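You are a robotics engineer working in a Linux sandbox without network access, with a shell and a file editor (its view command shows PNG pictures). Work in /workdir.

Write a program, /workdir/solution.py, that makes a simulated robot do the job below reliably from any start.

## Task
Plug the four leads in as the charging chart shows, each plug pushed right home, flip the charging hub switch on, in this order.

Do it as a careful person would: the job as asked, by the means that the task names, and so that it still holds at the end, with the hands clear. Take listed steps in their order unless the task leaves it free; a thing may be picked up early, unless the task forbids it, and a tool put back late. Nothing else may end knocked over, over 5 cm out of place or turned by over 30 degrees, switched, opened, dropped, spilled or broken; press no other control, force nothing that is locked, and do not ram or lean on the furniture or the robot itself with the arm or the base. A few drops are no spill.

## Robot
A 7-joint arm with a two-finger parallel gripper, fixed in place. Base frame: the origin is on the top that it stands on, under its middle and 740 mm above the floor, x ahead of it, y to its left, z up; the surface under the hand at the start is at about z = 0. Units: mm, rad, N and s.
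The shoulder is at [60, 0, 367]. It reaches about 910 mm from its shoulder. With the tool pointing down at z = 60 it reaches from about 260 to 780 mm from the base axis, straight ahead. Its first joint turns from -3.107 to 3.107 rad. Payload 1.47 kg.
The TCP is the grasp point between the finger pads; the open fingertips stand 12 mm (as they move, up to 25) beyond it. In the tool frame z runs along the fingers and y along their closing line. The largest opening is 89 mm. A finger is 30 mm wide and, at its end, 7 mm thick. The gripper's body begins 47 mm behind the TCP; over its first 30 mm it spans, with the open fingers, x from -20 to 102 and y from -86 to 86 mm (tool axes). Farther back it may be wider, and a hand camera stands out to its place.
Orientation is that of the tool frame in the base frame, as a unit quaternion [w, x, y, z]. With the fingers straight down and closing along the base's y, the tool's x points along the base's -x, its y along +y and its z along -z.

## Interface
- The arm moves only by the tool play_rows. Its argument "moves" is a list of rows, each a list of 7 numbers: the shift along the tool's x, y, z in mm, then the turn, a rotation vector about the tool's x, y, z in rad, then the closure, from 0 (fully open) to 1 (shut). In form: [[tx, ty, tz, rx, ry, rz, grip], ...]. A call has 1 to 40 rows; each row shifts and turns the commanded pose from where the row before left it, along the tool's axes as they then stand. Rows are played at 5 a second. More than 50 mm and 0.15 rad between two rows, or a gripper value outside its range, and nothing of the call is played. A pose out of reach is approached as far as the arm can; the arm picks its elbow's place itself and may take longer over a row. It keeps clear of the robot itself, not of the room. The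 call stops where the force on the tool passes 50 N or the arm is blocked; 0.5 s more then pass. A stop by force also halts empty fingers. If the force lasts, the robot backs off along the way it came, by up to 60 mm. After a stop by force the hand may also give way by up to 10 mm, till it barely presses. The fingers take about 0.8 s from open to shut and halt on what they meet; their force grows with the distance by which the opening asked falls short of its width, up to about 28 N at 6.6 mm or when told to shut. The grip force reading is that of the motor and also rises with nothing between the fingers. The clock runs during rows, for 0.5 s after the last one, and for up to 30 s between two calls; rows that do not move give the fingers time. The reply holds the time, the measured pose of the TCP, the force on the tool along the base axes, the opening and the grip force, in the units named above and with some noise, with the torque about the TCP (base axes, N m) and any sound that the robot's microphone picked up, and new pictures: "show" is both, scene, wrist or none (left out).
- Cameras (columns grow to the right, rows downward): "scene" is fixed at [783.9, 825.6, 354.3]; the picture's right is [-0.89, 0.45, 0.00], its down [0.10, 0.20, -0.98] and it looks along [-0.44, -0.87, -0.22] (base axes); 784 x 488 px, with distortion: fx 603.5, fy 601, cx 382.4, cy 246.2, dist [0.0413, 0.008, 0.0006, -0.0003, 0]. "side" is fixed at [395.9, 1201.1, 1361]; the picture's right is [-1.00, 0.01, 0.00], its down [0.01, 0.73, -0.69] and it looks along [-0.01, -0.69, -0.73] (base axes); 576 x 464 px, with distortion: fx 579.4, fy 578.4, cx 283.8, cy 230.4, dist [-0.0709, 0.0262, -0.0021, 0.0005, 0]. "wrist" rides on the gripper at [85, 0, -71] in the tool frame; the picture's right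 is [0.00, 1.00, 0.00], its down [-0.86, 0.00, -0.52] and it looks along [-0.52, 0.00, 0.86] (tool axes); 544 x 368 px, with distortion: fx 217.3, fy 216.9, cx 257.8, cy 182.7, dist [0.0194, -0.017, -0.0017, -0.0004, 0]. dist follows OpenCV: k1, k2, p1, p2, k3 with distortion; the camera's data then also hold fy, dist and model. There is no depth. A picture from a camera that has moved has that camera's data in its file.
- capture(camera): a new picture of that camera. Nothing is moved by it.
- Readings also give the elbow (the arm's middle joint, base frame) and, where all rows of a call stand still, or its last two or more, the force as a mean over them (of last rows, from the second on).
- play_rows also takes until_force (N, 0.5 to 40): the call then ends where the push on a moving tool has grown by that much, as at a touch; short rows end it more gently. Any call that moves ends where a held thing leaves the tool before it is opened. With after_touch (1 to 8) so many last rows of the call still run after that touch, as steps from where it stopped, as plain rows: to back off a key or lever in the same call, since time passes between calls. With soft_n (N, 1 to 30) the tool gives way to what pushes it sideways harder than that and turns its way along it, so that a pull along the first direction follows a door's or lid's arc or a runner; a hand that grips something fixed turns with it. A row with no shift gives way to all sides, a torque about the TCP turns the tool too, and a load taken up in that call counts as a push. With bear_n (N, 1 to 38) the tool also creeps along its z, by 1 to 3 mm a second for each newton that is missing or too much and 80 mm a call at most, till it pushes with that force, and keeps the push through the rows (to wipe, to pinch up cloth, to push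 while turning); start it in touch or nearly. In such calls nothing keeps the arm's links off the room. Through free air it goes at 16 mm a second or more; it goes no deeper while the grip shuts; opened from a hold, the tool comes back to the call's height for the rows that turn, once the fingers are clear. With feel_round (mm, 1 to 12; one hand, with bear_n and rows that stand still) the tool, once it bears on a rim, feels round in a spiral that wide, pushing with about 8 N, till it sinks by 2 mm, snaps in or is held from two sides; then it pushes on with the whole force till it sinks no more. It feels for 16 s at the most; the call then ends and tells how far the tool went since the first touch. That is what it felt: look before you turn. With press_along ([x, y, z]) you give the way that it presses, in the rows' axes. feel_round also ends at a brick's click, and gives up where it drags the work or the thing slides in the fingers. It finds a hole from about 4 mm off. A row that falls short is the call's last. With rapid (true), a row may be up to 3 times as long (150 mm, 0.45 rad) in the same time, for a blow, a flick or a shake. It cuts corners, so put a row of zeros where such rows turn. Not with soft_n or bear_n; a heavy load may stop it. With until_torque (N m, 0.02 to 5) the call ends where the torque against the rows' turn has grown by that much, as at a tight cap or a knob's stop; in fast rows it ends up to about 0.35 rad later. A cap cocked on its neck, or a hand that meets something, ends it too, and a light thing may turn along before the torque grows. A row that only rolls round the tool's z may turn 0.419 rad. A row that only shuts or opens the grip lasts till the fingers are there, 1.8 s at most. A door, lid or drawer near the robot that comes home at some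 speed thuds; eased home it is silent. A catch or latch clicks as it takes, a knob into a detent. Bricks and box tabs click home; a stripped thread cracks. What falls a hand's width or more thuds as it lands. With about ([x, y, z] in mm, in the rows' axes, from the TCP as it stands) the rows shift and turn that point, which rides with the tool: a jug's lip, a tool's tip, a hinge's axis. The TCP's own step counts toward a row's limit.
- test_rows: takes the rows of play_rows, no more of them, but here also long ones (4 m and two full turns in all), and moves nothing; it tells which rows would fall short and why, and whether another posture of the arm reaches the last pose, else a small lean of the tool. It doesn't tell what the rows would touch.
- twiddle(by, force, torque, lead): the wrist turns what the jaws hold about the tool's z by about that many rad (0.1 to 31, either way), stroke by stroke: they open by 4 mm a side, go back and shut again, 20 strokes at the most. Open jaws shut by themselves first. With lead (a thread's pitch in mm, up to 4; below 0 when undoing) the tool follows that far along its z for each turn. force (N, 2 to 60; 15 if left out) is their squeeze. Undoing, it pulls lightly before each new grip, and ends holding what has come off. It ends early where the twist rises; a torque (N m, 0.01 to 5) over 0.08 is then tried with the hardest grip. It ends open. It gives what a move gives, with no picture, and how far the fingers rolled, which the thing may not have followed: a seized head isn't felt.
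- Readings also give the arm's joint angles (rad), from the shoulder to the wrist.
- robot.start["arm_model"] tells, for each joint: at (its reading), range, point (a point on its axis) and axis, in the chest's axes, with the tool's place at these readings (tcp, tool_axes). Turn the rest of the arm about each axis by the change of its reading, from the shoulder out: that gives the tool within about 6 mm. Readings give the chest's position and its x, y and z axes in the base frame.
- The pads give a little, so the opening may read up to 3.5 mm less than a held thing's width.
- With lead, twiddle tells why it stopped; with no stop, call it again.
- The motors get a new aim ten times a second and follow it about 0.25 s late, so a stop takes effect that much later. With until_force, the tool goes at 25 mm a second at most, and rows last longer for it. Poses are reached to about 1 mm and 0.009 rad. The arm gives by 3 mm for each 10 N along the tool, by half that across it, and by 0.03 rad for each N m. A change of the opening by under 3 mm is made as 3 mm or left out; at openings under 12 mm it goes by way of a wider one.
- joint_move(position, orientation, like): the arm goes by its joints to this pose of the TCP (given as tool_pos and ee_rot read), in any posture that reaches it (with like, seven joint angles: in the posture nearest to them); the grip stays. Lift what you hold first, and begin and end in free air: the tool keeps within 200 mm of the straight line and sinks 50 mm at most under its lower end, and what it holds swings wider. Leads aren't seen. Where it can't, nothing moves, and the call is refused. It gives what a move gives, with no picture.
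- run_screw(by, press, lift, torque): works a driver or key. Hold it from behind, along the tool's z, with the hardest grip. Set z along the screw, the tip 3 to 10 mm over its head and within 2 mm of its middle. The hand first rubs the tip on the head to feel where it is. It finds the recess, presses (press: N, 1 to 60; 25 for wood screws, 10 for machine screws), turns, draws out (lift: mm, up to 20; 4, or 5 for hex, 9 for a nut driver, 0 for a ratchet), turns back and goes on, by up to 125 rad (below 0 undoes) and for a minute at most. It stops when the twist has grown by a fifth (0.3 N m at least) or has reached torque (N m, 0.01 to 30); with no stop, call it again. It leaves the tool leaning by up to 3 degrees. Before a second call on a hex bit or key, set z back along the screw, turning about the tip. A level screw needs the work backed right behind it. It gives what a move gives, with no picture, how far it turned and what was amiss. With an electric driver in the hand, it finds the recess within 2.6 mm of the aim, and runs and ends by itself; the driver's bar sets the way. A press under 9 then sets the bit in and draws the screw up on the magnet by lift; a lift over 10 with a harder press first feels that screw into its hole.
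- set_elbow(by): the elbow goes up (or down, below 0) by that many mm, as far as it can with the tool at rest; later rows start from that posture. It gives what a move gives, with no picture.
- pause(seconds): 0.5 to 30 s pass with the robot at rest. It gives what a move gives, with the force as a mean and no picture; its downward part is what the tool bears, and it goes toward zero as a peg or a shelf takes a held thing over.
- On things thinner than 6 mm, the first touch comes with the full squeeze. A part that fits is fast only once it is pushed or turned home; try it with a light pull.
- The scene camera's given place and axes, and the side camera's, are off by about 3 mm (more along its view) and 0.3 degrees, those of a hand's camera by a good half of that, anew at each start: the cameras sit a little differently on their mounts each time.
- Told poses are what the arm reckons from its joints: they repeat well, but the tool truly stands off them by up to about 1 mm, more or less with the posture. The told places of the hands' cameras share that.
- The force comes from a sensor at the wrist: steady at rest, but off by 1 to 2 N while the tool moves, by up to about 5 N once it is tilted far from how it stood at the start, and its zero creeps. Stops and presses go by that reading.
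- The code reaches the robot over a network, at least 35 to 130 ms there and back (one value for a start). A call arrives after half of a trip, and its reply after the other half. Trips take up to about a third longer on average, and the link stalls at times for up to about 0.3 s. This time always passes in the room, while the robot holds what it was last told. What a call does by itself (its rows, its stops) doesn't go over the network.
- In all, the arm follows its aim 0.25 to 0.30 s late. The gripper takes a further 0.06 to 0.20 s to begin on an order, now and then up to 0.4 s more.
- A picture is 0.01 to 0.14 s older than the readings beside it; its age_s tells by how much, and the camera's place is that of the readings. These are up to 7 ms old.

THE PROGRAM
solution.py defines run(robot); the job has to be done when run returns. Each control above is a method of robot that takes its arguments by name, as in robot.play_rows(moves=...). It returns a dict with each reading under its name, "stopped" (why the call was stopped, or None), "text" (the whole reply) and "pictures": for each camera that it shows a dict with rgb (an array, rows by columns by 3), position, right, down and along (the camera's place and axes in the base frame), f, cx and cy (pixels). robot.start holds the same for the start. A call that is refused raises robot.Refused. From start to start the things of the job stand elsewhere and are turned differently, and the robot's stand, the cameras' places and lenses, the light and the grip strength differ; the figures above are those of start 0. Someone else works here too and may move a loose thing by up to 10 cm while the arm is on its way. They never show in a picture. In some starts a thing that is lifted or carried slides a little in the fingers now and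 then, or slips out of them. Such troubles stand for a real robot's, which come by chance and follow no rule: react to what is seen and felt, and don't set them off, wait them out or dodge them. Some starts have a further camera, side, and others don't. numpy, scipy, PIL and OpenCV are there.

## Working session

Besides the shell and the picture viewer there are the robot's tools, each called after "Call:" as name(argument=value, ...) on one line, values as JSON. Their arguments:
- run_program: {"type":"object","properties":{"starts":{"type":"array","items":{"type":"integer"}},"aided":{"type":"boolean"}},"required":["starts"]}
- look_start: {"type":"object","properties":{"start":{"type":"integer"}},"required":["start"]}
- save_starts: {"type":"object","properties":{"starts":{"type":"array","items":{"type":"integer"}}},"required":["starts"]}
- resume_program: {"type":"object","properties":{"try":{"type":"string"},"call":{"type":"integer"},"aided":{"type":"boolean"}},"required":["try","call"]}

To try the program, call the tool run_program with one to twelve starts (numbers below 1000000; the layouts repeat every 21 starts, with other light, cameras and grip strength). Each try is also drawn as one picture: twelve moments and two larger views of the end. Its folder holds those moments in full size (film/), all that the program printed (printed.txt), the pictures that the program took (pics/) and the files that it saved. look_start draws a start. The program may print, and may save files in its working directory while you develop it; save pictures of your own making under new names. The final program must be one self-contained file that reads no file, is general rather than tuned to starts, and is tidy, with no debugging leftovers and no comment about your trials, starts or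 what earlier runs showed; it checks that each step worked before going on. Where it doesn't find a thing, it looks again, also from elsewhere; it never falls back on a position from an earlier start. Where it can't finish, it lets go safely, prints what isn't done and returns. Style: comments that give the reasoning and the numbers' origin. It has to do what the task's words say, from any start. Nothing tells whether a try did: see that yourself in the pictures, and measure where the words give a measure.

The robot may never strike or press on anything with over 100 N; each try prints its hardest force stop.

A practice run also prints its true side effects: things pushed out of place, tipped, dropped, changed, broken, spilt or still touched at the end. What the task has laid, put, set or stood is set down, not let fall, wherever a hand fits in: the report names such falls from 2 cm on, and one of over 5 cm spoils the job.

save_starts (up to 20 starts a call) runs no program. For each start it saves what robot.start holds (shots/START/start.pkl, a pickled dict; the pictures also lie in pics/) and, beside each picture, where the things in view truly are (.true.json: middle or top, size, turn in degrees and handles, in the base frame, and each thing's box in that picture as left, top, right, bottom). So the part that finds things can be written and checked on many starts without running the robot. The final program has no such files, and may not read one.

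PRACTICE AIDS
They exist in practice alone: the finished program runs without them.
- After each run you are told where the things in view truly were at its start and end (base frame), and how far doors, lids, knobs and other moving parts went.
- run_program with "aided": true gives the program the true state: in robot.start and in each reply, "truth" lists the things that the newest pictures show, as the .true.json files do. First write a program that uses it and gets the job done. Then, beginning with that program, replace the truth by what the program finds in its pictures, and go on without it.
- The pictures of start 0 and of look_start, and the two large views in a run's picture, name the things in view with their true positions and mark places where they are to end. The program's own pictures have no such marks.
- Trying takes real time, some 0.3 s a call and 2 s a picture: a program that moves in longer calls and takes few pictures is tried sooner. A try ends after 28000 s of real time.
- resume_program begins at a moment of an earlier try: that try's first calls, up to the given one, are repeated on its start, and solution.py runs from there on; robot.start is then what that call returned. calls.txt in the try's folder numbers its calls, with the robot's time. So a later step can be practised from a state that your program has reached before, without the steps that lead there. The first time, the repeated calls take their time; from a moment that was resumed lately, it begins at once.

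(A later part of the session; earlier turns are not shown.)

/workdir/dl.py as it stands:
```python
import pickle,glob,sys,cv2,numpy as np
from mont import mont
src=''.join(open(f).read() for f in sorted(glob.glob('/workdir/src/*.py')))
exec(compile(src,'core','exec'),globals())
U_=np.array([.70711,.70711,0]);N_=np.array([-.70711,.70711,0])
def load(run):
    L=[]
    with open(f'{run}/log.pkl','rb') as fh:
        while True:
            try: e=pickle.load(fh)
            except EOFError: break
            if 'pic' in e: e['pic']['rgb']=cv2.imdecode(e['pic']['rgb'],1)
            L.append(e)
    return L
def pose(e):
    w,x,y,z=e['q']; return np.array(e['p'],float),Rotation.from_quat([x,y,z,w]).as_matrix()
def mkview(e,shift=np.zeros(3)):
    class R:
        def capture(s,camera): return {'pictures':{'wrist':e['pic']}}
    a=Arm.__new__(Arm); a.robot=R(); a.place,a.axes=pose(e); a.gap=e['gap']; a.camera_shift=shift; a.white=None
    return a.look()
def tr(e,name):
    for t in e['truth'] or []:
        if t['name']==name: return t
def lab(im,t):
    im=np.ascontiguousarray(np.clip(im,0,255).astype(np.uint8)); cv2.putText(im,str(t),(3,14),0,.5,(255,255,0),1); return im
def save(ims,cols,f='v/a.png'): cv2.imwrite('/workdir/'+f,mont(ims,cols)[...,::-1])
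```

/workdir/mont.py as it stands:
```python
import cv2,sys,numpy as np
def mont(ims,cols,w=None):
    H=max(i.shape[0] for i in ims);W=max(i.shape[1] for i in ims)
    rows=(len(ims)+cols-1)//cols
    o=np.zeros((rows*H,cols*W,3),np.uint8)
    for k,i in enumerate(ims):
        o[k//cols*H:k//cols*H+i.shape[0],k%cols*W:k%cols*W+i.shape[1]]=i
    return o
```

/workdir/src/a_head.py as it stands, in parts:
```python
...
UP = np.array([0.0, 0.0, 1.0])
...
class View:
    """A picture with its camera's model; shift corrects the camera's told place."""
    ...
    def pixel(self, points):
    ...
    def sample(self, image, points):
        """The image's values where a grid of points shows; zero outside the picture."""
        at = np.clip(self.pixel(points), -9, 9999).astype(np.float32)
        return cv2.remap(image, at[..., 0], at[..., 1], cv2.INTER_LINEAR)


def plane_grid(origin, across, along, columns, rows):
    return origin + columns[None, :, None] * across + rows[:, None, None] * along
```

View /workdir/v/a.png

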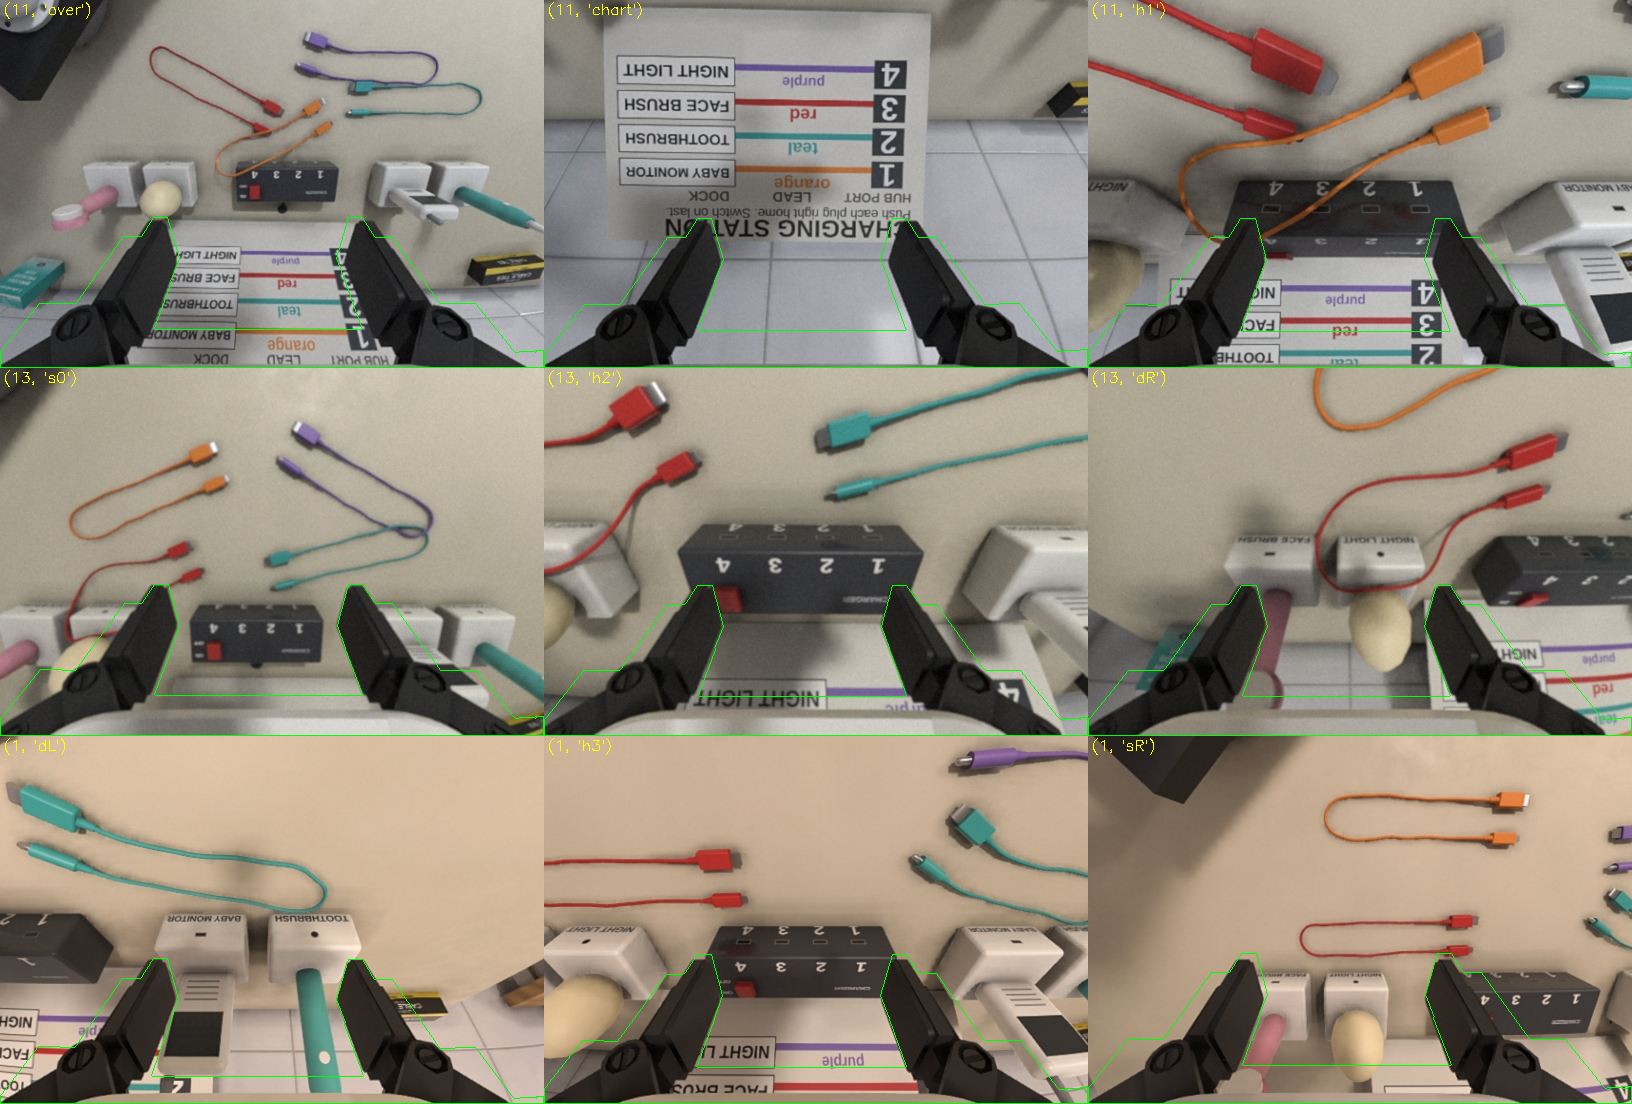

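```bash
cd /workdir; cat > c1.py <<'E'
from dl import *
def finger_edges(view,place,axes,gap,G):
    # sample points on silhouette lines, with the outward normal given by a helper point
    half,inner,tip=G[0],gap/2+G[1],G[2]
    P=[];Q=[]
    for s in (-1,1):
        for y in np.linspace(2.5,4.5,3): P.append([half,s*(inner+y),tip]);Q.append([0,s,0])
        for x in np.linspace(-10,10,9): P.append([x,s*inner,tip]);Q.append([1,0,0])
        for z in np.linspace(5,28,9): P.append([-half,s*inner,tip-z]);Q.append([0,0,1])
    return np.array(P),np.array(Q)
def measure(view,place,axes,gap):
    grey=ndimage.gaussian_filter(view.rgb.mean(2),.6)
    P,Q=finger_edges(view,place,axes,gap,(15,0,13))
    W=P@axes.T+place; a=view.pixel(W); t=view.pixel(W+Q@axes.T)-a; t/=np.linalg.norm(t,axis=1)[:,None]; n=np.c_[t[:,1],-t[:,0]]
    mid=view.pixel(np.c_[P[:,0]*0,np.sign(P[:,1])*(gap/2+3),P[:,2]*0-2]@axes.T+place); n*=np.sign(((a-mid)*n).sum(1))[:,None]
    s=np.arange(-9,9.01,.25); pr=ndimage.map_coordinates(grey,[(a[:,1,None]+n[:,1,None]*s),(a[:,0,None]+n[:,0,None]*s)],order=3)
    g=np.gradient(pr,axis=1); k=g[:,4:-4].argmax(1)+4; r=np.arange(len(k))[:,None]; w=g[r,k[:,None]+np.arange(-4,5)]; w=np.clip(w-.5*w.max(1,keepdims=True),0,None)
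    off=(w*s[k[:,None]+np.arange(-4,5)]).sum(1)/w.sum(1)
    return a+n*off[:,None],n,g.max(1)*4
D=[]
for s in range(40):
    d=pickle.load(open(f'shots/{s}/start.pkl','rb')); v=View(d['pictures']['wrist']); p,R=pose(dict(p=d['tool_pos'],q=d['ee_rot']))
    D.append((s,v,p,R,d['finger_gap'],*measure(v,p,R,d['finger_gap'])))
for s in (4,5,11,13,14,1,6,19):
    for e in load(f'runs/006_start{s}'):
        if e['tag'] in ('chart','over'):
            v=View(e['pic']);p,R=pose(e); D.append(((s,e['tag']),v,p,R,e['gap'],*measure(v,p,R,e['gap'])))
def fit(d,G):
    s,v,p,R,gap,obs,n,w=d; P,_=finger_edges(v,p,R,gap,G)
    f=lambda x:((v.pixel((P-x)@R.T+p)-obs)*n).sum(1)*(w>15)
    r=least_squares(f,np.zeros(3),loss='soft_l1',f_scale=.2); return r.x,r.fun
G=np.array([15,0,13.])
X=np.array([fit(d,G)[0] for d in D[:40]]);F=np.array([fit(d,G)[1] for d in D[:40]])
print(X.mean(0),X.std(0)); print(np.median(F,0).round(1)); print(np.median(abs(F-np.median(F,0))))
print('told',np.array([(d[1].place-d[2])@d[3] for d in D[:6]]).round(1))
for d in D[40:]: print(d[0],fit(d,G)[0].round(2),X[d[0][0]].round(2))
ims=[]
for s in (4,5,11,13,14,1,6,19):
    for e in load(f'runs/006_start{s}'):
        if e['tag'] in ('h1','h2'):
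            sw=np.array([t for ee in load(f'runs/006_start{s}') for t in ee['truth'] if 'switch' in t['name']][0]['centre']); sw[2]=0
            v=View(e['pic'],pose(e)[1]@(X[s]-X.mean(0))); im=v.sample(v.rgb,plane_grid(sw+46*N_,U_,UP,np.arange(160,-40,-.25),np.arange(45,10,-.25)))*2
            for u in (120,80,40,0): cv2.drawMarker(im,(int((160-u)*4),64),(255,0,0),0,6)
            ims.append(lab(im,(s,e['tag'])))
save(ims,2)
E
python3 c1.py
```

```text
[-0.51648095  0.26275026  1.31480957] [1.26378842 1.06650083 1.84779778]
[ 0.8  0.5  0.5 -0.  -0.1 -0.1 -0.1 -0.1 -0.1 -0.1 -0.1 -0.1  0.1  0.2
  0.2  0.2  0.2  0.2  0.1  0.1  0.1  0.5  0.5  0.6 -0.  -0.  -0.1 -0.1
 -0.1 -0.1 -0.1 -0.1 -0.1  0.2  0.2  0.1  0.1  0.1  0.1  0.2  0.2  0.1]
0.12816212270189054
told [[ 85.   -0.6 -69.8]
 [ 84.6   0.3 -69.3]
 [ 85.6  -0.4 -70. ]
 [ 85.3   0.5 -70. ]
 [ 85.1   0.2 -69.8]
 [ 85.    0.2 -69.9]]
(4, 'over') [-2.85  0.73  0.65] [-2.74  0.77  0.85]
(4, 'chart') [-3.35  1.25  1.11] [-2.74  0.77  0.85]
(5, 'over') [ 1.24 -0.89  0.57] [ 0.88 -0.88  0.89]
(5, 'chart') [-0.4  -1.31  0.43] [ 0.88 -0.88  0.89]
(11, 'over') [-3.17 -1.22  5.39] [-3.2  -1.37  5.49]
(11, 'chart') [-3.68 -1.25  5.21] [-3.2  -1.37  5.49]
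(13, 'over') [-0.5   0.58  0.74] [-0.14  0.92  0.73]
(13, 'chart') [-0.97  0.94  0.21] [-0.14  0.92  0.73]
(14, 'over') [ 0.85  1.51 -0.95] [ 0.71  1.16 -0.97]
(14, 'chart') [ 0.38  1.91 -0.71] [ 0.71  1.16 -0.97]
(1, 'over') [1.07 0.82 2.61] [1.22 0.79 2.02]
(1, 'chart') [-0.36  0.49  1.95] [1.22 0.79 2.02]
(6, 'over') [-1.15 -1.18  0.09] [-1.1  -0.9   0.08]
(6, 'chart') [-1.54 -0.73  0.18] [-1.1  -0.9   0.08]
(19, 'over') [ 0.04 -0.51 -0.06] [ 0.26 -0.55  0.32]
(19, 'chart') [-0.78 -0.63  0.73] [ 0.26 -0.55  0.32]
```

View /workdir/v/a.png

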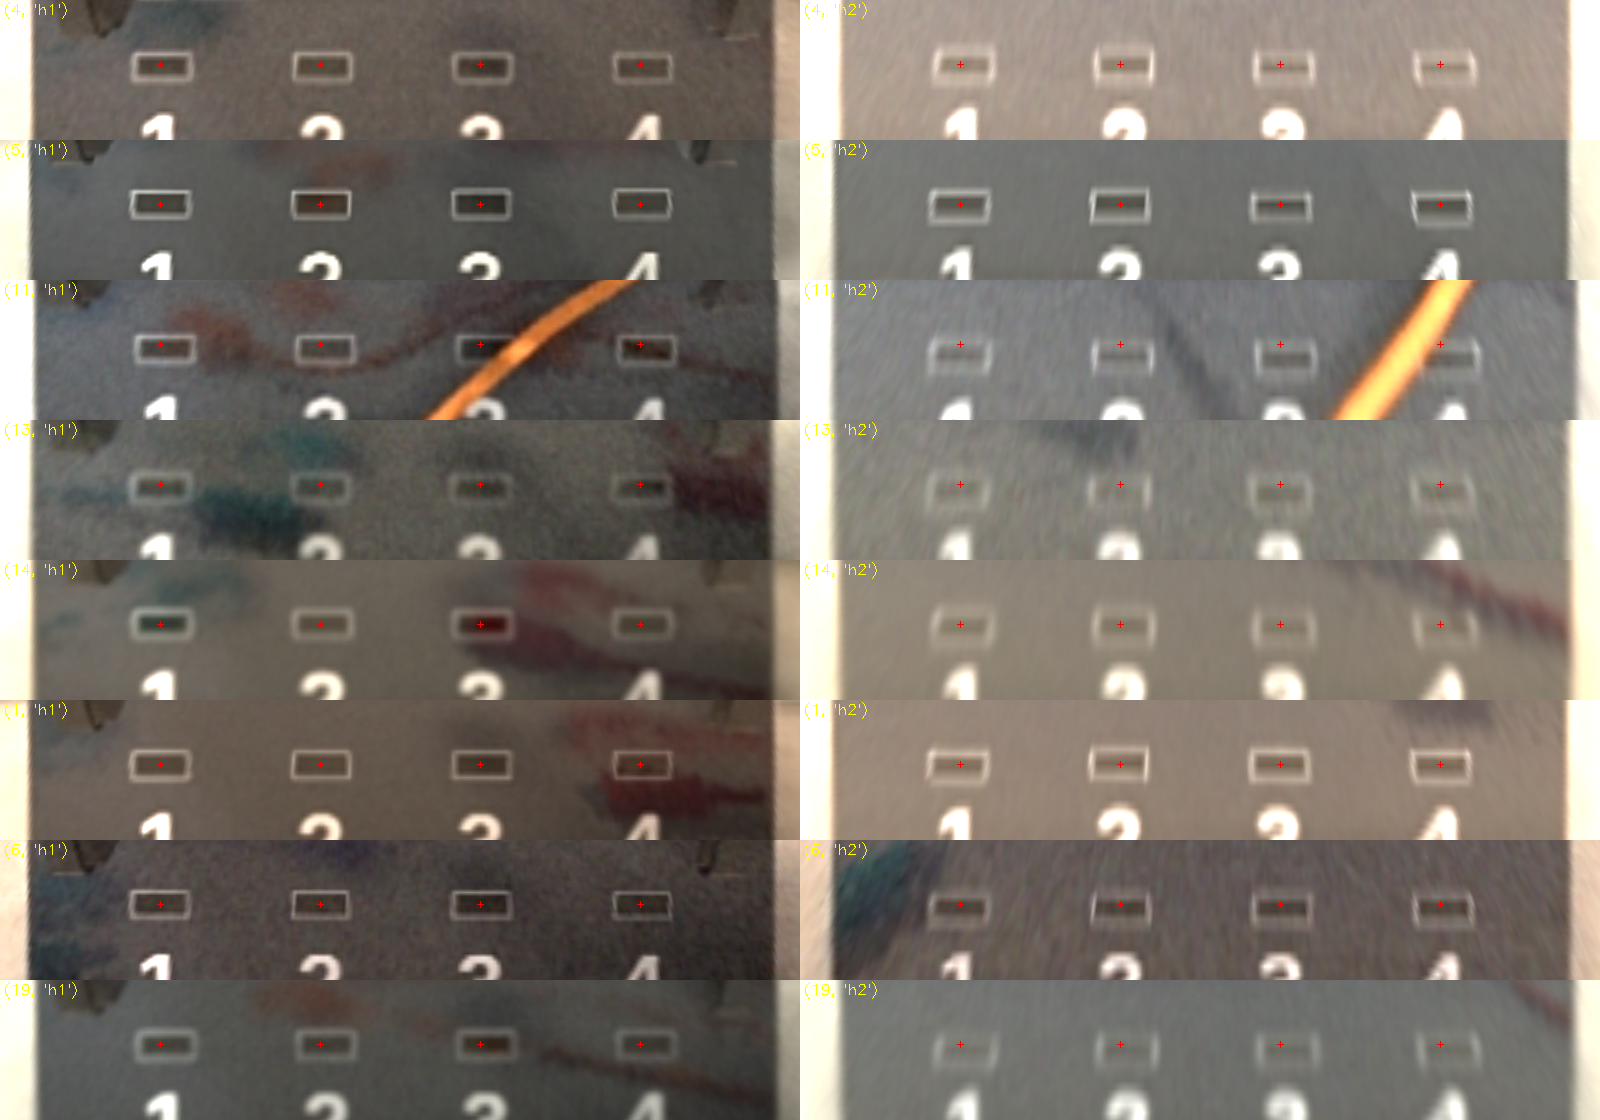

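```bash
cd /workdir; ls; cat src/a_head.py
```

```text
c1.py
dev_rec.py
dl.py
kin.py
lib0.py
m1.py
m2.py
m3.py
m4.py
m5.py
mont.py
pics
runs
shots
showlog.py
solution.py
src
start0
t1.py
t2.py
t3.py
t4.py
v
"""Plug four leads into a charging hub and its docks as the chart shows, then switch the hub on.

The hand camera finds the hub, the docks, the chart and the plugs. Each plug is taken from above
by its sides, measured in the fingers, lined up with its socket and pushed till it snaps home.
A plug that lies badly is first laid out in the open. Units are mm, rad and N.
"""
import itertools

import cv2
import numpy as np
from scipy import ndimage
from scipy.optimize import least_squares
from scipy.spatial.transform import Rotation

UP = np.array([0.0, 0.0, 1.0])


class Trouble(Exception):
    """A step did not work out; the caller looks again or tries another way."""


# ---------------------------------------------------------------- geometry

def unit(v):
    return v / np.linalg.norm(v)


def heading(yaw):
    return np.array([np.cos(yaw), np.sin(yaw), 0.0])


def wrap(angle):
    return (angle + np.pi) % (2 * np.pi) - np.pi


def turn(rotvec):
    return cv2.Rodrigues(np.asarray(rotvec, float))[0]


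def turn_between(a, b):
    """The rotation vector, in a's axes, that takes the frame a to the frame b."""
    return Rotation.from_matrix(a.T @ b).as_rotvec()


def frame(yaw, pitch=0.0, roll=0.0):
    """Axes of a thing whose x points along yaw, raised by pitch, and that is rolled about its x."""
    return turn([0, 0, yaw]) @ turn([0, -pitch, 0]) @ turn([roll, 0, 0])


def tool_frame(yaw, lean=0.0, roll=0.0):
    """Fingers down and the camera looking along yaw; lean puts the fingertips ahead of the wrist."""
    return frame(yaw, 0.0, roll) @ turn([0, -lean, 0]) @ np.diag([-1.0, 1.0, -1.0])


def box_points(x, y, z, spacing=14.0):
    """Points spread over the faces of the box that spans the three ranges."""
    axes = [np.linspace(a, b, int(np.ceil(abs(b - a) / spacing)) + 1) for a, b in (x, y, z)]
    grid = np.stack(np.meshgrid(*axes, indexing="ij"), -1)
    shell = np.ones(grid.shape[:3], bool)
    shell[1:-1, 1:-1, 1:-1] = False
    return grid[shell]


def box_distance(points, low, high):
    """Distance of points from an axis-aligned box, below zero inside it."""
    d = np.maximum(low - points, points - high)
    return np.linalg.norm(np.maximum(d, 0), axis=-1) + np.minimum(d.max(-1), 0)


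class View:
    """A picture with its camera's model; shift corrects the camera's told place."""

    def __init__(self, picture, shift=0.0):
        self.rgb = np.asarray(picture["rgb"], np.float32)
        self.place = np.asarray(picture["position"], float) + shift
        u, _, v = np.linalg.svd(np.array([picture[k] for k in ("right", "down", "along")], float))
        self.axes = u @ v
        self.focal = np.array([picture["f"], picture.get("fy", picture["f"])])
        self.centre = np.array([picture["cx"], picture["cy"]])
        self.dist = np.asarray(picture.get("dist", np.zeros(5)), float)
        self.free = np.ones(self.rgb.shape[:2], np.float32)     # 0 where the hand hides the room

    def pixel(self, points):
        q = (np.asarray(points, float) - self.place) @ self.axes.T
        depth = np.maximum(q[..., 2], 1.0)
        x, y = q[..., 0] / depth, q[..., 1] / depth
        k1, k2, p1, p2, k3 = self.dist
        r = np.minimum(x * x + y * y, 2.6)      # the lens model folds back beyond the picture's corners
        g = 1 + r * (k1 + r * (k2 + r * k3))
        bent = np.stack([x * g + 2 * p1 * x * y + p2 * (r + 2 * x * x),
                         y * g + p1 * (r + 2 * y * y) + 2 * p2 * x * y], -1)
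        return bent * self.focal + self.centre

    def ray(self, pixels):
        pixels = np.asarray(pixels, float)
        matrix = np.array([[self.focal[0], 0, self.centre[0]], [0, self.focal[1], self.centre[1]], [0, 0, 1]])
        flat = cv2.undistortPoints(pixels.reshape(-1, 1, 2), matrix, self.dist).reshape(pixels.shape)
        rays = np.concatenate([flat, np.ones(flat.shape[:-1] + (1,))], -1) @ self.axes
        return rays / np.linalg.norm(rays, axis=-1, keepdims=True)

    def on_plane(self, pixels, point, normal):
        rays = self.ray(pixels)
        return self.place + rays * ((point - self.place) @ normal / (rays @ normal))[..., None]

    def sample(self, image, points):
        """The image's values where a grid of points shows; zero outside the picture."""
        at = np.clip(self.pixel(points), -9, 9999).astype(np.float32)
        return cv2.remap(image, at[..., 0], at[..., 1], cv2.INTER_LINEAR)


def plane_grid(origin, across, along, columns, rows):
    return origin + columns[None, :, None] * across + rows[:, None, None] * along
```

```bash
cd /workdir; cat src/b_arm.py; echo -------; cat dev_rec.py; echo ------; cat dl.py; echo -----; cat t4.py; echo -----; cat c1.py
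```

```text
# ---------------------------------------------------------------- the arm

FULL_OPENING = 89.0
FINGER_HALF = 15.0                          # a finger is 30 wide
CAMERA_AT = np.array([85.0, 0.0, -71.0])    # the hand camera's place in the tool frame
SWIVEL = 0.55       # elbow this far to the right: clear of the shoulder's and the wrist's dead points
NEUTRAL = np.array([1.7, -0.5, -1.5, 2.45, -0.7, 0.85, -1.65])     # such a posture, ahead of the base


def finger_reach(gap):
    """How far the fingertips stand beyond the TCP; felt on the table at five openings."""
    return np.interp(gap, [0, 27, 44, 70, 89], [25.6, 25.6, 24.3, 19.5, 13.0])


def hand_boxes(gap):
    """The hand as boxes in the tool frame, measured in side pictures; the fingertips come first."""
    tip, inner = finger_reach(gap), gap / 2
    knuckle = 62 + 24 * gap / FULL_OPENING
    boxes = []
    for x, y, z in (((-15, 15), (inner, inner + 7), (tip - 14, tip)),
                    ((-16, 16), (inner, inner + 14), (tip - 45, tip - 14)),
                    ((-13, 13), (inner, (inner + knuckle) / 2 + 8), (tip - 58, tip - 42)),
                    ((-13, 13), (min(inner, 20), knuckle), (-65, tip - 58))):
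        boxes += [(x, y, z), (x, (-y[1], -y[0]), z)]
    return boxes + [((-28, 28), (-52, 52), (-85, -44)), ((-39, 39), (-56, 56), (-150, -85)),
                    ((-59, -39), (-22, 22), (-117, -80)),       # a box on the body's front
                    ((72, 108), (-16, 16), (-96, -61)),         # the camera
                    ((39, 75), (-7, 7), (-125, -85)),           # its strut
                    ((-42, 42), (-42, 42), (-260, -150))]       # the wrist


class Kinematics:
    """The arm's joints as robot.start describes them."""

    def __init__(self, start):
        model, chest = start["arm_model"], np.array(start["chest position"])
        self.zero, self.limits = np.array(model["at"]), np.array(model["range"])
        self.points = np.array(model["point"]) + chest
        self.axes = np.array([unit(np.array(a)) for a in model["axis"]])
        self.tcp, self.tool = np.array(model["tcp"]) + chest, np.array(model["tool_axes"]).T

    def forward(self, joints):
        """The tool's place and axes, and a point on each joint's axis."""
        rot, shift, points = np.eye(3), np.zeros(3), []
        for point, axis, angle in zip(self.points, self.axes, joints - self.zero):
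            points.append(rot @ point + shift)
            step = turn(axis * angle)
            shift = shift + rot @ (point - step @ point)
            rot = rot @ step
        return rot @ self.tcp + shift, rot @ self.tool, np.array(points)

    @staticmethod
    def swivel(points):
        """How far the elbow is swung to the right about the line from shoulder to wrist."""
        line = unit(points[5] - points[1])
        up = unit(UP - line * line[2])
        elbow = points[3] - points[1]
        return np.arctan2(elbow @ np.cross(line, up), elbow @ up)

    def posture(self, place, axes, swivel=SWIVEL):
        """Joint angles for a pose, followed out from the neutral posture; None if out of range."""
        def miss(joints, goal, goal_axes):
            p, r, points = self.forward(joints)
            return np.r_[p - goal, 200 * turn_between(goal_axes, r), 60 * (self.swivel(points) - swivel)]

        joints = NEUTRAL
        first, first_axes, _ = self.forward(joints)
        spin = turn_between(first_axes, axes)
        for share in (0.25, 0.5, 0.75, 1.0):
            goal = (first + share * (place - first), first_axes @ turn(share * spin))
            fit = least_squares(miss, joints, args=goal, max_nfev=15)
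            joints = fit.x
        inside = np.all((joints > self.limits[:, 0]) & (joints < self.limits[:, 1]))
        return joints if inside and np.abs(fit.fun[:6]).max() < 1 else None


class Arm:
    """Moves in the base frame, keeping track of the commanded pose that the rows add to."""

    def __init__(self, robot):
        self.robot = robot
        self.kinematics = Kinematics(robot.start)
        self.camera_shift = np.zeros(3)     # true less told place of the hand camera, tool frame
        self.opening = FULL_OPENING
        self.sounds = ""
        self.note(robot.start)
        self.aim, self.aim_axes = self.place, self.axes

    def note(self, reply):
        w, x, y, z = reply["ee_rot"]
        self.place = np.array(reply["tool_pos"], float)
        self.axes = Rotation.from_quat([x, y, z, w]).as_matrix()
        self.force = np.array(reply["force"], float)
        self.gap = reply["finger_gap"]
        self.joints = np.array(reply["joint angles"], float)
        self.stopped = reply["stopped"]
        self.sounds += " ".join(line for line in reply["text"].splitlines() if line.startswith("heard"))

    def heard(self, sound):
        return sound in self.sounds

    def rows(self, poses, step=40.0, spin=0.13, start=None):
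        place, axes = start or (self.aim, self.aim_axes)
        closure = float(np.clip(1 - self.opening / FULL_OPENING, 0, 1))
        rows = []
        for goal, goal_axes in poses:
            shift, rotvec = goal - place, turn_between(axes, goal_axes)
            count = int(max(1, np.ceil(np.linalg.norm(shift) / step), np.ceil(np.linalg.norm(rotvec) / spin)))
            for k in range(count):
                now = axes @ turn(rotvec * k / count)
                rows.append([*map(float, now.T @ shift / count), *map(float, rotvec / count), closure])
            place, axes = goal, goal_axes
        return rows

    def play(self, rows, **options):
        """Plays rows; False if the robot stopped early or fell short."""
        for first in range(0, len(rows), 40):
            part = rows[first:first + 40]
            self.note(self.robot.play_rows(moves=part, **options))
            for row in part:
                self.aim = self.aim + self.aim_axes @ row[:3]
                self.aim_axes = self.aim_axes @ turn(row[3:6])
            off, twist = self.place - self.aim, turn_between(self.aim_axes, self.axes)
            load = np.linalg.norm(self.force)
            # The arm gives by up to 0.7 mm for each newton; more than that is a row that fell short.
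            short = np.linalg.norm(off) > 4 + 0.8 * load or np.linalg.norm(twist) > 0.04 + 0.003 * load
            if self.stopped or short:
                self.aim, self.aim_axes = self.place, self.axes
                return False
            if load < 2.5:      # in free air the readings scatter round the robot's aim: follow them slowly
                self.aim, self.aim_axes = self.aim + 0.3 * off, self.aim_axes @ turn(0.3 * twist)
        return True

    def move(self, poses, step=40.0, spin=0.13, **options):
        return self.play(self.rows(poses, step, spin), **options)

    def shift(self, by, step=40.0, **options):
        return self.move([(self.aim + by, self.aim_axes)], step, **options)

    def reaches(self, poses):
        """Whether the robot says that it can follow these poses from where it stands."""
        try:
            reply = self.robot.test_rows(moves=self.rows(poses, 400.0, 1.0))
        except self.robot.Refused:
            return False
        return "every row is in reach" in reply["text"]

    def grip(self, opening):
        self.opening = opening
        self.play(self.rows([(self.aim, self.aim_axes)] * 3))

    def swivel(self):
        return self.kinematics.swivel(self.kinematics.forward(self.joints)[2])

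    def take_posture(self, place, axes, joints):
        x, y, z, w = map(float, Rotation.from_matrix(axes).as_quat())
        self.note(self.robot.joint_move(position=[*map(float, place)], orientation=[w, x, y, z],
                                        like=[*map(float, joints)]))
        self.aim, self.aim_axes = self.place, self.axes

    def look(self):
        """A picture from the hand camera, with what the hand hides marked."""
        picture = self.robot.capture(camera="wrist")["pictures"]["wrist"]
        view = View(picture, self.axes @ self.camera_shift)
        for box in hand_boxes(self.gap)[:9]:
            corners = np.array(list(itertools.product(*box))) @ self.axes.T + self.place
            outline = cv2.convexHull(np.clip(view.pixel(corners), -3000, 3000).round().astype(np.int32))
            cv2.fillConvexPoly(view.free, outline, 0.0)
        view.tool = (self.place, self.axes)
        return view
-------


# ======== development only ========
import pickle
class Rec:
    def __init__(s,robot):
        s._r=robot; s.start=robot.start; s.Refused=robot.Refused; s.log=[]; s.tag=''; s.last=robot.start; s.truth={}; s.n=0
        s._t(robot.start)
    def _t(s,rep):
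        for t in rep.get('truth') or []: s.truth[t['name']]=t
    def __getattr__(s,name):
        f=getattr(s._r,name)
        def g(**k):
            s.n+=1
            rep=f(**k); s._t(rep)
            if 'tool_pos' in rep: s.last=rep
            if name=='capture':
                pic=dict(rep['pictures'][k['camera']]); pic['rgb']=cv2.imencode('.png',np.asarray(pic['rgb']),[cv2.IMWRITE_PNG_COMPRESSION,1])[1]
                e=dict(tag=s.tag,n=s.n,cam=k['camera'],pic=pic,p=s.last['tool_pos'],q=s.last['ee_rot'],gap=s.last['finger_gap'],truth=rep.get('truth'),t=s.last['time_s'])
                with open('log.pkl','ab') as fh: pickle.dump(e,fh)
            return rep
        return g
U_=np.array([.70711,.70711,0]);N_=np.array([-.70711,.70711,0])
------
import pickle,glob,sys,cv2,numpy as np
from mont import mont
src=''.join(open(f).read() for f in sorted(glob.glob('/workdir/src/*.py')))
exec(compile(src,'core','exec'),globals())
U_=np.array([.70711,.70711,0]);N_=np.array([-.70711,.70711,0])
def load(run):
    L=[]
    with open(f'{run}/log.pkl','rb') as fh:
        while True:
            try: e=pickle.load(fh)
            except EOFError: break
            if 'pic' in e: e['pic']['rgb']=cv2.imdecode(e['pic']['rgb'],1)
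            L.append(e)
    return L
def pose(e):
    w,x,y,z=e['q']; return np.array(e['p'],float),Rotation.from_quat([x,y,z,w]).as_matrix()
def mkview(e,shift=np.zeros(3)):
    class R:
        def capture(s,camera): return {'pictures':{'wrist':e['pic']}}
    a=Arm.__new__(Arm); a.robot=R(); a.place,a.axes=pose(e); a.gap=e['gap']; a.camera_shift=shift; a.white=None
    return a.look()
def tr(e,name):
    for t in e['truth'] or []:
        if t['name']==name: return t
def lab(im,t):
    im=np.ascontiguousarray(np.clip(im,0,255).astype(np.uint8)); cv2.putText(im,str(t),(3,14),0,.5,(255,255,0),1); return im
def save(ims,cols,f='v/a.png'): cv2.imwrite('/workdir/'+f,mont(ims,cols)[...,::-1])
-----
def run(robot):
    r=Rec(robot); a=Arm(r); Y=-np.pi/4
    sw=np.array(r.truth['charging hub switch']['centre']); sw[2]=0
    def cam(tag,c,lean,roll=0):
        R=tool_frame(Y,lean,roll); p=c-R@CAMERA_AT
        if not a.reaches([(p,R)]): print('no reach',tag,r.test_rows(moves=a.rows([(p,R)],400,1.))['text']); return
        ok=a.move([(p,R)]); print(tag,ok,(a.place-p).round(1),a.joints,round(a.swivel(),2),r.last['time_s']); r.tag=tag; a.look()
    print(a.joints,a.swivel())
    p=np.array([430,60,350.]);R=tool_frame(Y,-.2); q=a.kinematics.posture(p,R); print(q)
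    a.take_posture(p,R,q); print(r.last['text']); r.tag='over'; a.look()
    cam('chart',sw+60*U_+60*N_+330*UP,.55)
    cam('s0',sw+60*U_+200*N_+330*UP,-.35)
    cam('sL',sw+300*U_+200*N_+300*UP,-.3)
    cam('dL',sw+340*U_+220*N_+150*UP,.35)
    cam('dL2',sw+340*U_+190*N_+95*UP,.45)
    cam('h1',sw+60*U_+210*N_+110*UP,.45)
    cam('h2',sw+60*U_+130*N_+190*UP,0)
    cam('h3',sw+60*U_+200*N_+200*UP,0.1)
    cam('sR',sw-180*U_+200*N_+300*UP,-.3)
    cam('dR',sw-200*U_+210*N_+170*UP,.3)
    cam('dR2',sw-220*U_+180*N_+120*UP,.3)
    R=tool_frame(Y,.21); a.grip(14)
    for u in (-275,-165):
        P=[(sw+u*U_+n*N_+z*UP,R) for n,z in ((100,100),(92,52),(68,52))]
        print(u,r.test_rows(moves=a.rows(P,400,1.))['text'])
    cam('h3b',sw+60*U_+200*N_+200*UP,0.1)
    for u,roll in ((285,0),(395,0),(395,.2),(395,.4),(395,.6),(395,.7)):
        R=tool_frame(Y,.21,roll)
        P=[(sw+u*U_+n*N_+z*UP-22*R[:,2],R) for n,z in ((95,80),(87,29),(63,29))]
        print(u,roll,r.test_rows(moves=a.rows(P,400,1.))['text'])
-----
from dl import *
def finger_edges(view,place,axes,gap,G):
    # sample points on silhouette lines, with the outward normal given by a helper point
    half,inner,tip=G[0],gap/2+G[1],G[2]
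    P=[];Q=[]
    for s in (-1,1):
        for y in np.linspace(2.5,4.5,3): P.append([half,s*(inner+y),tip]);Q.append([0,s,0])
        for x in np.linspace(-10,10,9): P.append([x,s*inner,tip]);Q.append([1,0,0])
        for z in np.linspace(5,28,9): P.append([-half,s*inner,tip-z]);Q.append([0,0,1])
    return np.array(P),np.array(Q)
def measure(view,place,axes,gap):
    grey=ndimage.gaussian_filter(view.rgb.mean(2),.6)
    P,Q=finger_edges(view,place,axes,gap,(15,0,13))
    W=P@axes.T+place; a=view.pixel(W); t=view.pixel(W+Q@axes.T)-a; t/=np.linalg.norm(t,axis=1)[:,None]; n=np.c_[t[:,1],-t[:,0]]
    mid=view.pixel(np.c_[P[:,0]*0,np.sign(P[:,1])*(gap/2+3),P[:,2]*0-2]@axes.T+place); n*=np.sign(((a-mid)*n).sum(1))[:,None]
    s=np.arange(-9,9.01,.25); pr=ndimage.map_coordinates(grey,[(a[:,1,None]+n[:,1,None]*s),(a[:,0,None]+n[:,0,None]*s)],order=3)
    g=np.gradient(pr,axis=1); k=g[:,4:-4].argmax(1)+4; r=np.arange(len(k))[:,None]; w=g[r,k[:,None]+np.arange(-4,5)]; w=np.clip(w-.5*w.max(1,keepdims=True),0,None)
    off=(w*s[k[:,None]+np.arange(-4,5)]).sum(1)/w.sum(1)
    return a+n*off[:,None],n,g.max(1)*4
D=[]
for s in range(40):
    d=pickle.load(open(f'shots/{s}/start.pkl','rb')); v=View(d['pictures']['wrist']); p,R=pose(dict(p=d['tool_pos'],q=d['ee_rot']))
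    D.append((s,v,p,R,d['finger_gap'],*measure(v,p,R,d['finger_gap'])))
for s in (4,5,11,13,14,1,6,19):
    for e in load(f'runs/006_start{s}'):
        if e['tag'] in ('chart','over'):
            v=View(e['pic']);p,R=pose(e); D.append(((s,e['tag']),v,p,R,e['gap'],*measure(v,p,R,e['gap'])))
def fit(d,G):
    s,v,p,R,gap,obs,n,w=d; P,_=finger_edges(v,p,R,gap,G)
    f=lambda x:((v.pixel((P-x)@R.T+p)-obs)*n).sum(1)*(w>15)
    r=least_squares(f,np.zeros(3),loss='soft_l1',f_scale=.2); return r.x,r.fun
G=np.array([15,0,13.])
X=np.array([fit(d,G)[0] for d in D[:40]]);F=np.array([fit(d,G)[1] for d in D[:40]])
print(X.mean(0),X.std(0)); print(np.median(F,0).round(1)); print(np.median(abs(F-np.median(F,0))))
print('told',np.array([(d[1].place-d[2])@d[3] for d in D[:6]]).round(1))
for d in D[40:]: print(d[0],fit(d,G)[0].round(2),X[d[0][0]].round(2))
ims=[]
for s in (4,5,11,13,14,1,6,19):
    for e in load(f'runs/006_start{s}'):
        if e['tag'] in ('h1','h2'):
            sw=np.array([t for ee in load(f'runs/006_start{s}') for t in ee['truth'] if 'switch' in t['name']][0]['centre']); sw[2]=0
            v=View(e['pic'],pose(e)[1]@(X[s]-X.mean(0))); im=v.sample(v.rgb,plane_grid(sw+46*N_,U_,UP,np.arange(160,-40,-.25),np.arange(45,10,-.25)))*2
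            for u in (120,80,40,0): cv2.drawMarker(im,(int((160-u)*4),64),(255,0,0),0,6)
            ims.append(lab(im,(s,e['tag'])))
save(ims,2)
```

```bash
cd /workdir; cat mont.py; cat > v1.py <<'E'
from dl import *
L=load('runs/006_start11')
save([lab(e['pic']['rgb'],e['tag']) for e in L[:12]],3)
print([t for t in L[0]['truth']])
E
python3 v1.py | cut -c1-3500
```

```text
import cv2,sys,numpy as np
def mont(ims,cols,w=None):
    H=max(i.shape[0] for i in ims);W=max(i.shape[1] for i in ims)
    rows=(len(ims)+cols-1)//cols
    o=np.zeros((rows*H,cols*W,3),np.uint8)
    for k,i in enumerate(ims):
        o[k//cols*H:k//cols*H+i.shape[0],k%cols*W:k%cols*W+i.shape[1]]=i
    return o
[{'name': 'teal lead', 'centre': [601.0, 337.0, 2.0], 'corners': [[542.0, 247.0, 6.0], [676.0, 390.0, 2.0], [653.0, 410.0, 2.0], [511.0, 278.0, 5.0]], 'top_z': 6.0}, {'name': 'teal wide plug', 'centre': [495.0, 262.0, 5.0], 'size': [17.0, 10.0, 49.0], 'yaw': 135.0, 'tilt': 90, 'foot_top_z': [0.0, 10.0]}, {'name': 'teal round plug', 'centre': [526.0, 230.0, 6.0], 'size': [11.0, 11.0, 50.0], 'yaw': 135.0, 'tilt': 90, 'foot_top_z': [0.0, 11.0]}, {'name': 'orange lead', 'centre': [439.0, 52.0, 21.0], 'corners': [[418.0, -30.0, 38.0], [496.0, 142.0, 5.0], [453.0, 152.0, 5.0], [395.0, -18.0, 12.0]], 'top_z': 55.0}, {'name': 'orange wide plug', 'centre': [458.0, 174.0, 5.0], 'size': [17.0, 10.0, 49.0], 'yaw': -12.0, 'tilt': 90, 'foot_top_z': [0.0, 10.0]}, {'name': 'orange narrow plug', 'centre': [500.0, 163.0, 5.0], 'size': [14.0, 9.0, 46.0], 'yaw': -12.0, 'tilt': 90, 'foot_top_z': [0.0, 9.0]}, {'name': 'purple lead', 'centre': [495.0, 306.0, 2.0], 'corners': [[572.0, 353.0, 2.0], [553.0, 378.0, 2.0], [403.0, 260.0, 5.0], [423.0, 221.0, 6.0]], 'top_z': 6.0}, {'name': 'purple wide plug', 'centre':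 [383.0, 249.0, 5.0], 'size': [17.0, 10.0, 49.0], 'yaw': 117.0, 'tilt': 90, 'foot_top_z': [0.0, 10.0]}, {'name': 'purple round plug', 'centre': [403.0, 210.0, 6.0], 'size': [11.0, 11.0, 50.0], 'yaw': 117.0, 'tilt': 90, 'foot_top_z': [0.0, 11.0]}, {'name': 'red lead', 'centre': [289.0, 61.0, 2.0], 'corners': [[396.0, 74.0, 5.0], [382.0, 116.0, 5.0], [196.0, 48.0, 2.0], [209.0, 18.0, 2.0]], 'top_z': 5.0}, {'name': 'red wide plug', 'centre': [403.0, 123.0, 5.0], 'size': [17.0, 10.0, 49.0], 'yaw': -71.0, 'tilt': 90, 'foot_top_z': [0.0, 10.0]}, {'name': 'red narrow plug', 'centre': [416.0, 81.0, 5.0], 'size': [14.0, 9.0, 46.0], 'yaw': -71.0, 'tilt': 90, 'foot_top_z': [0.0, 9.0]}, {'name': 'charging hub switch', 'centre': [487.0, -6.0, 56.0], 'handles': [[481.0, 0.0, 60.0]], 'moves': 'turns', 'axis': [-0.71, -0.71, 0.0], 'pivot': [486.0, -6.0, 55.0], 'now': -0.0, 'shut_open': [0.0, 20.0]}, {'name': 'charging chart', 'centre': [628.0, -129.0, 133.0], 'size': [420.0, 193.0, 265.0], 'yaw': -136.0, 'tilt': 0, 'foot_top_z': [0.0, 265.0]}]
```

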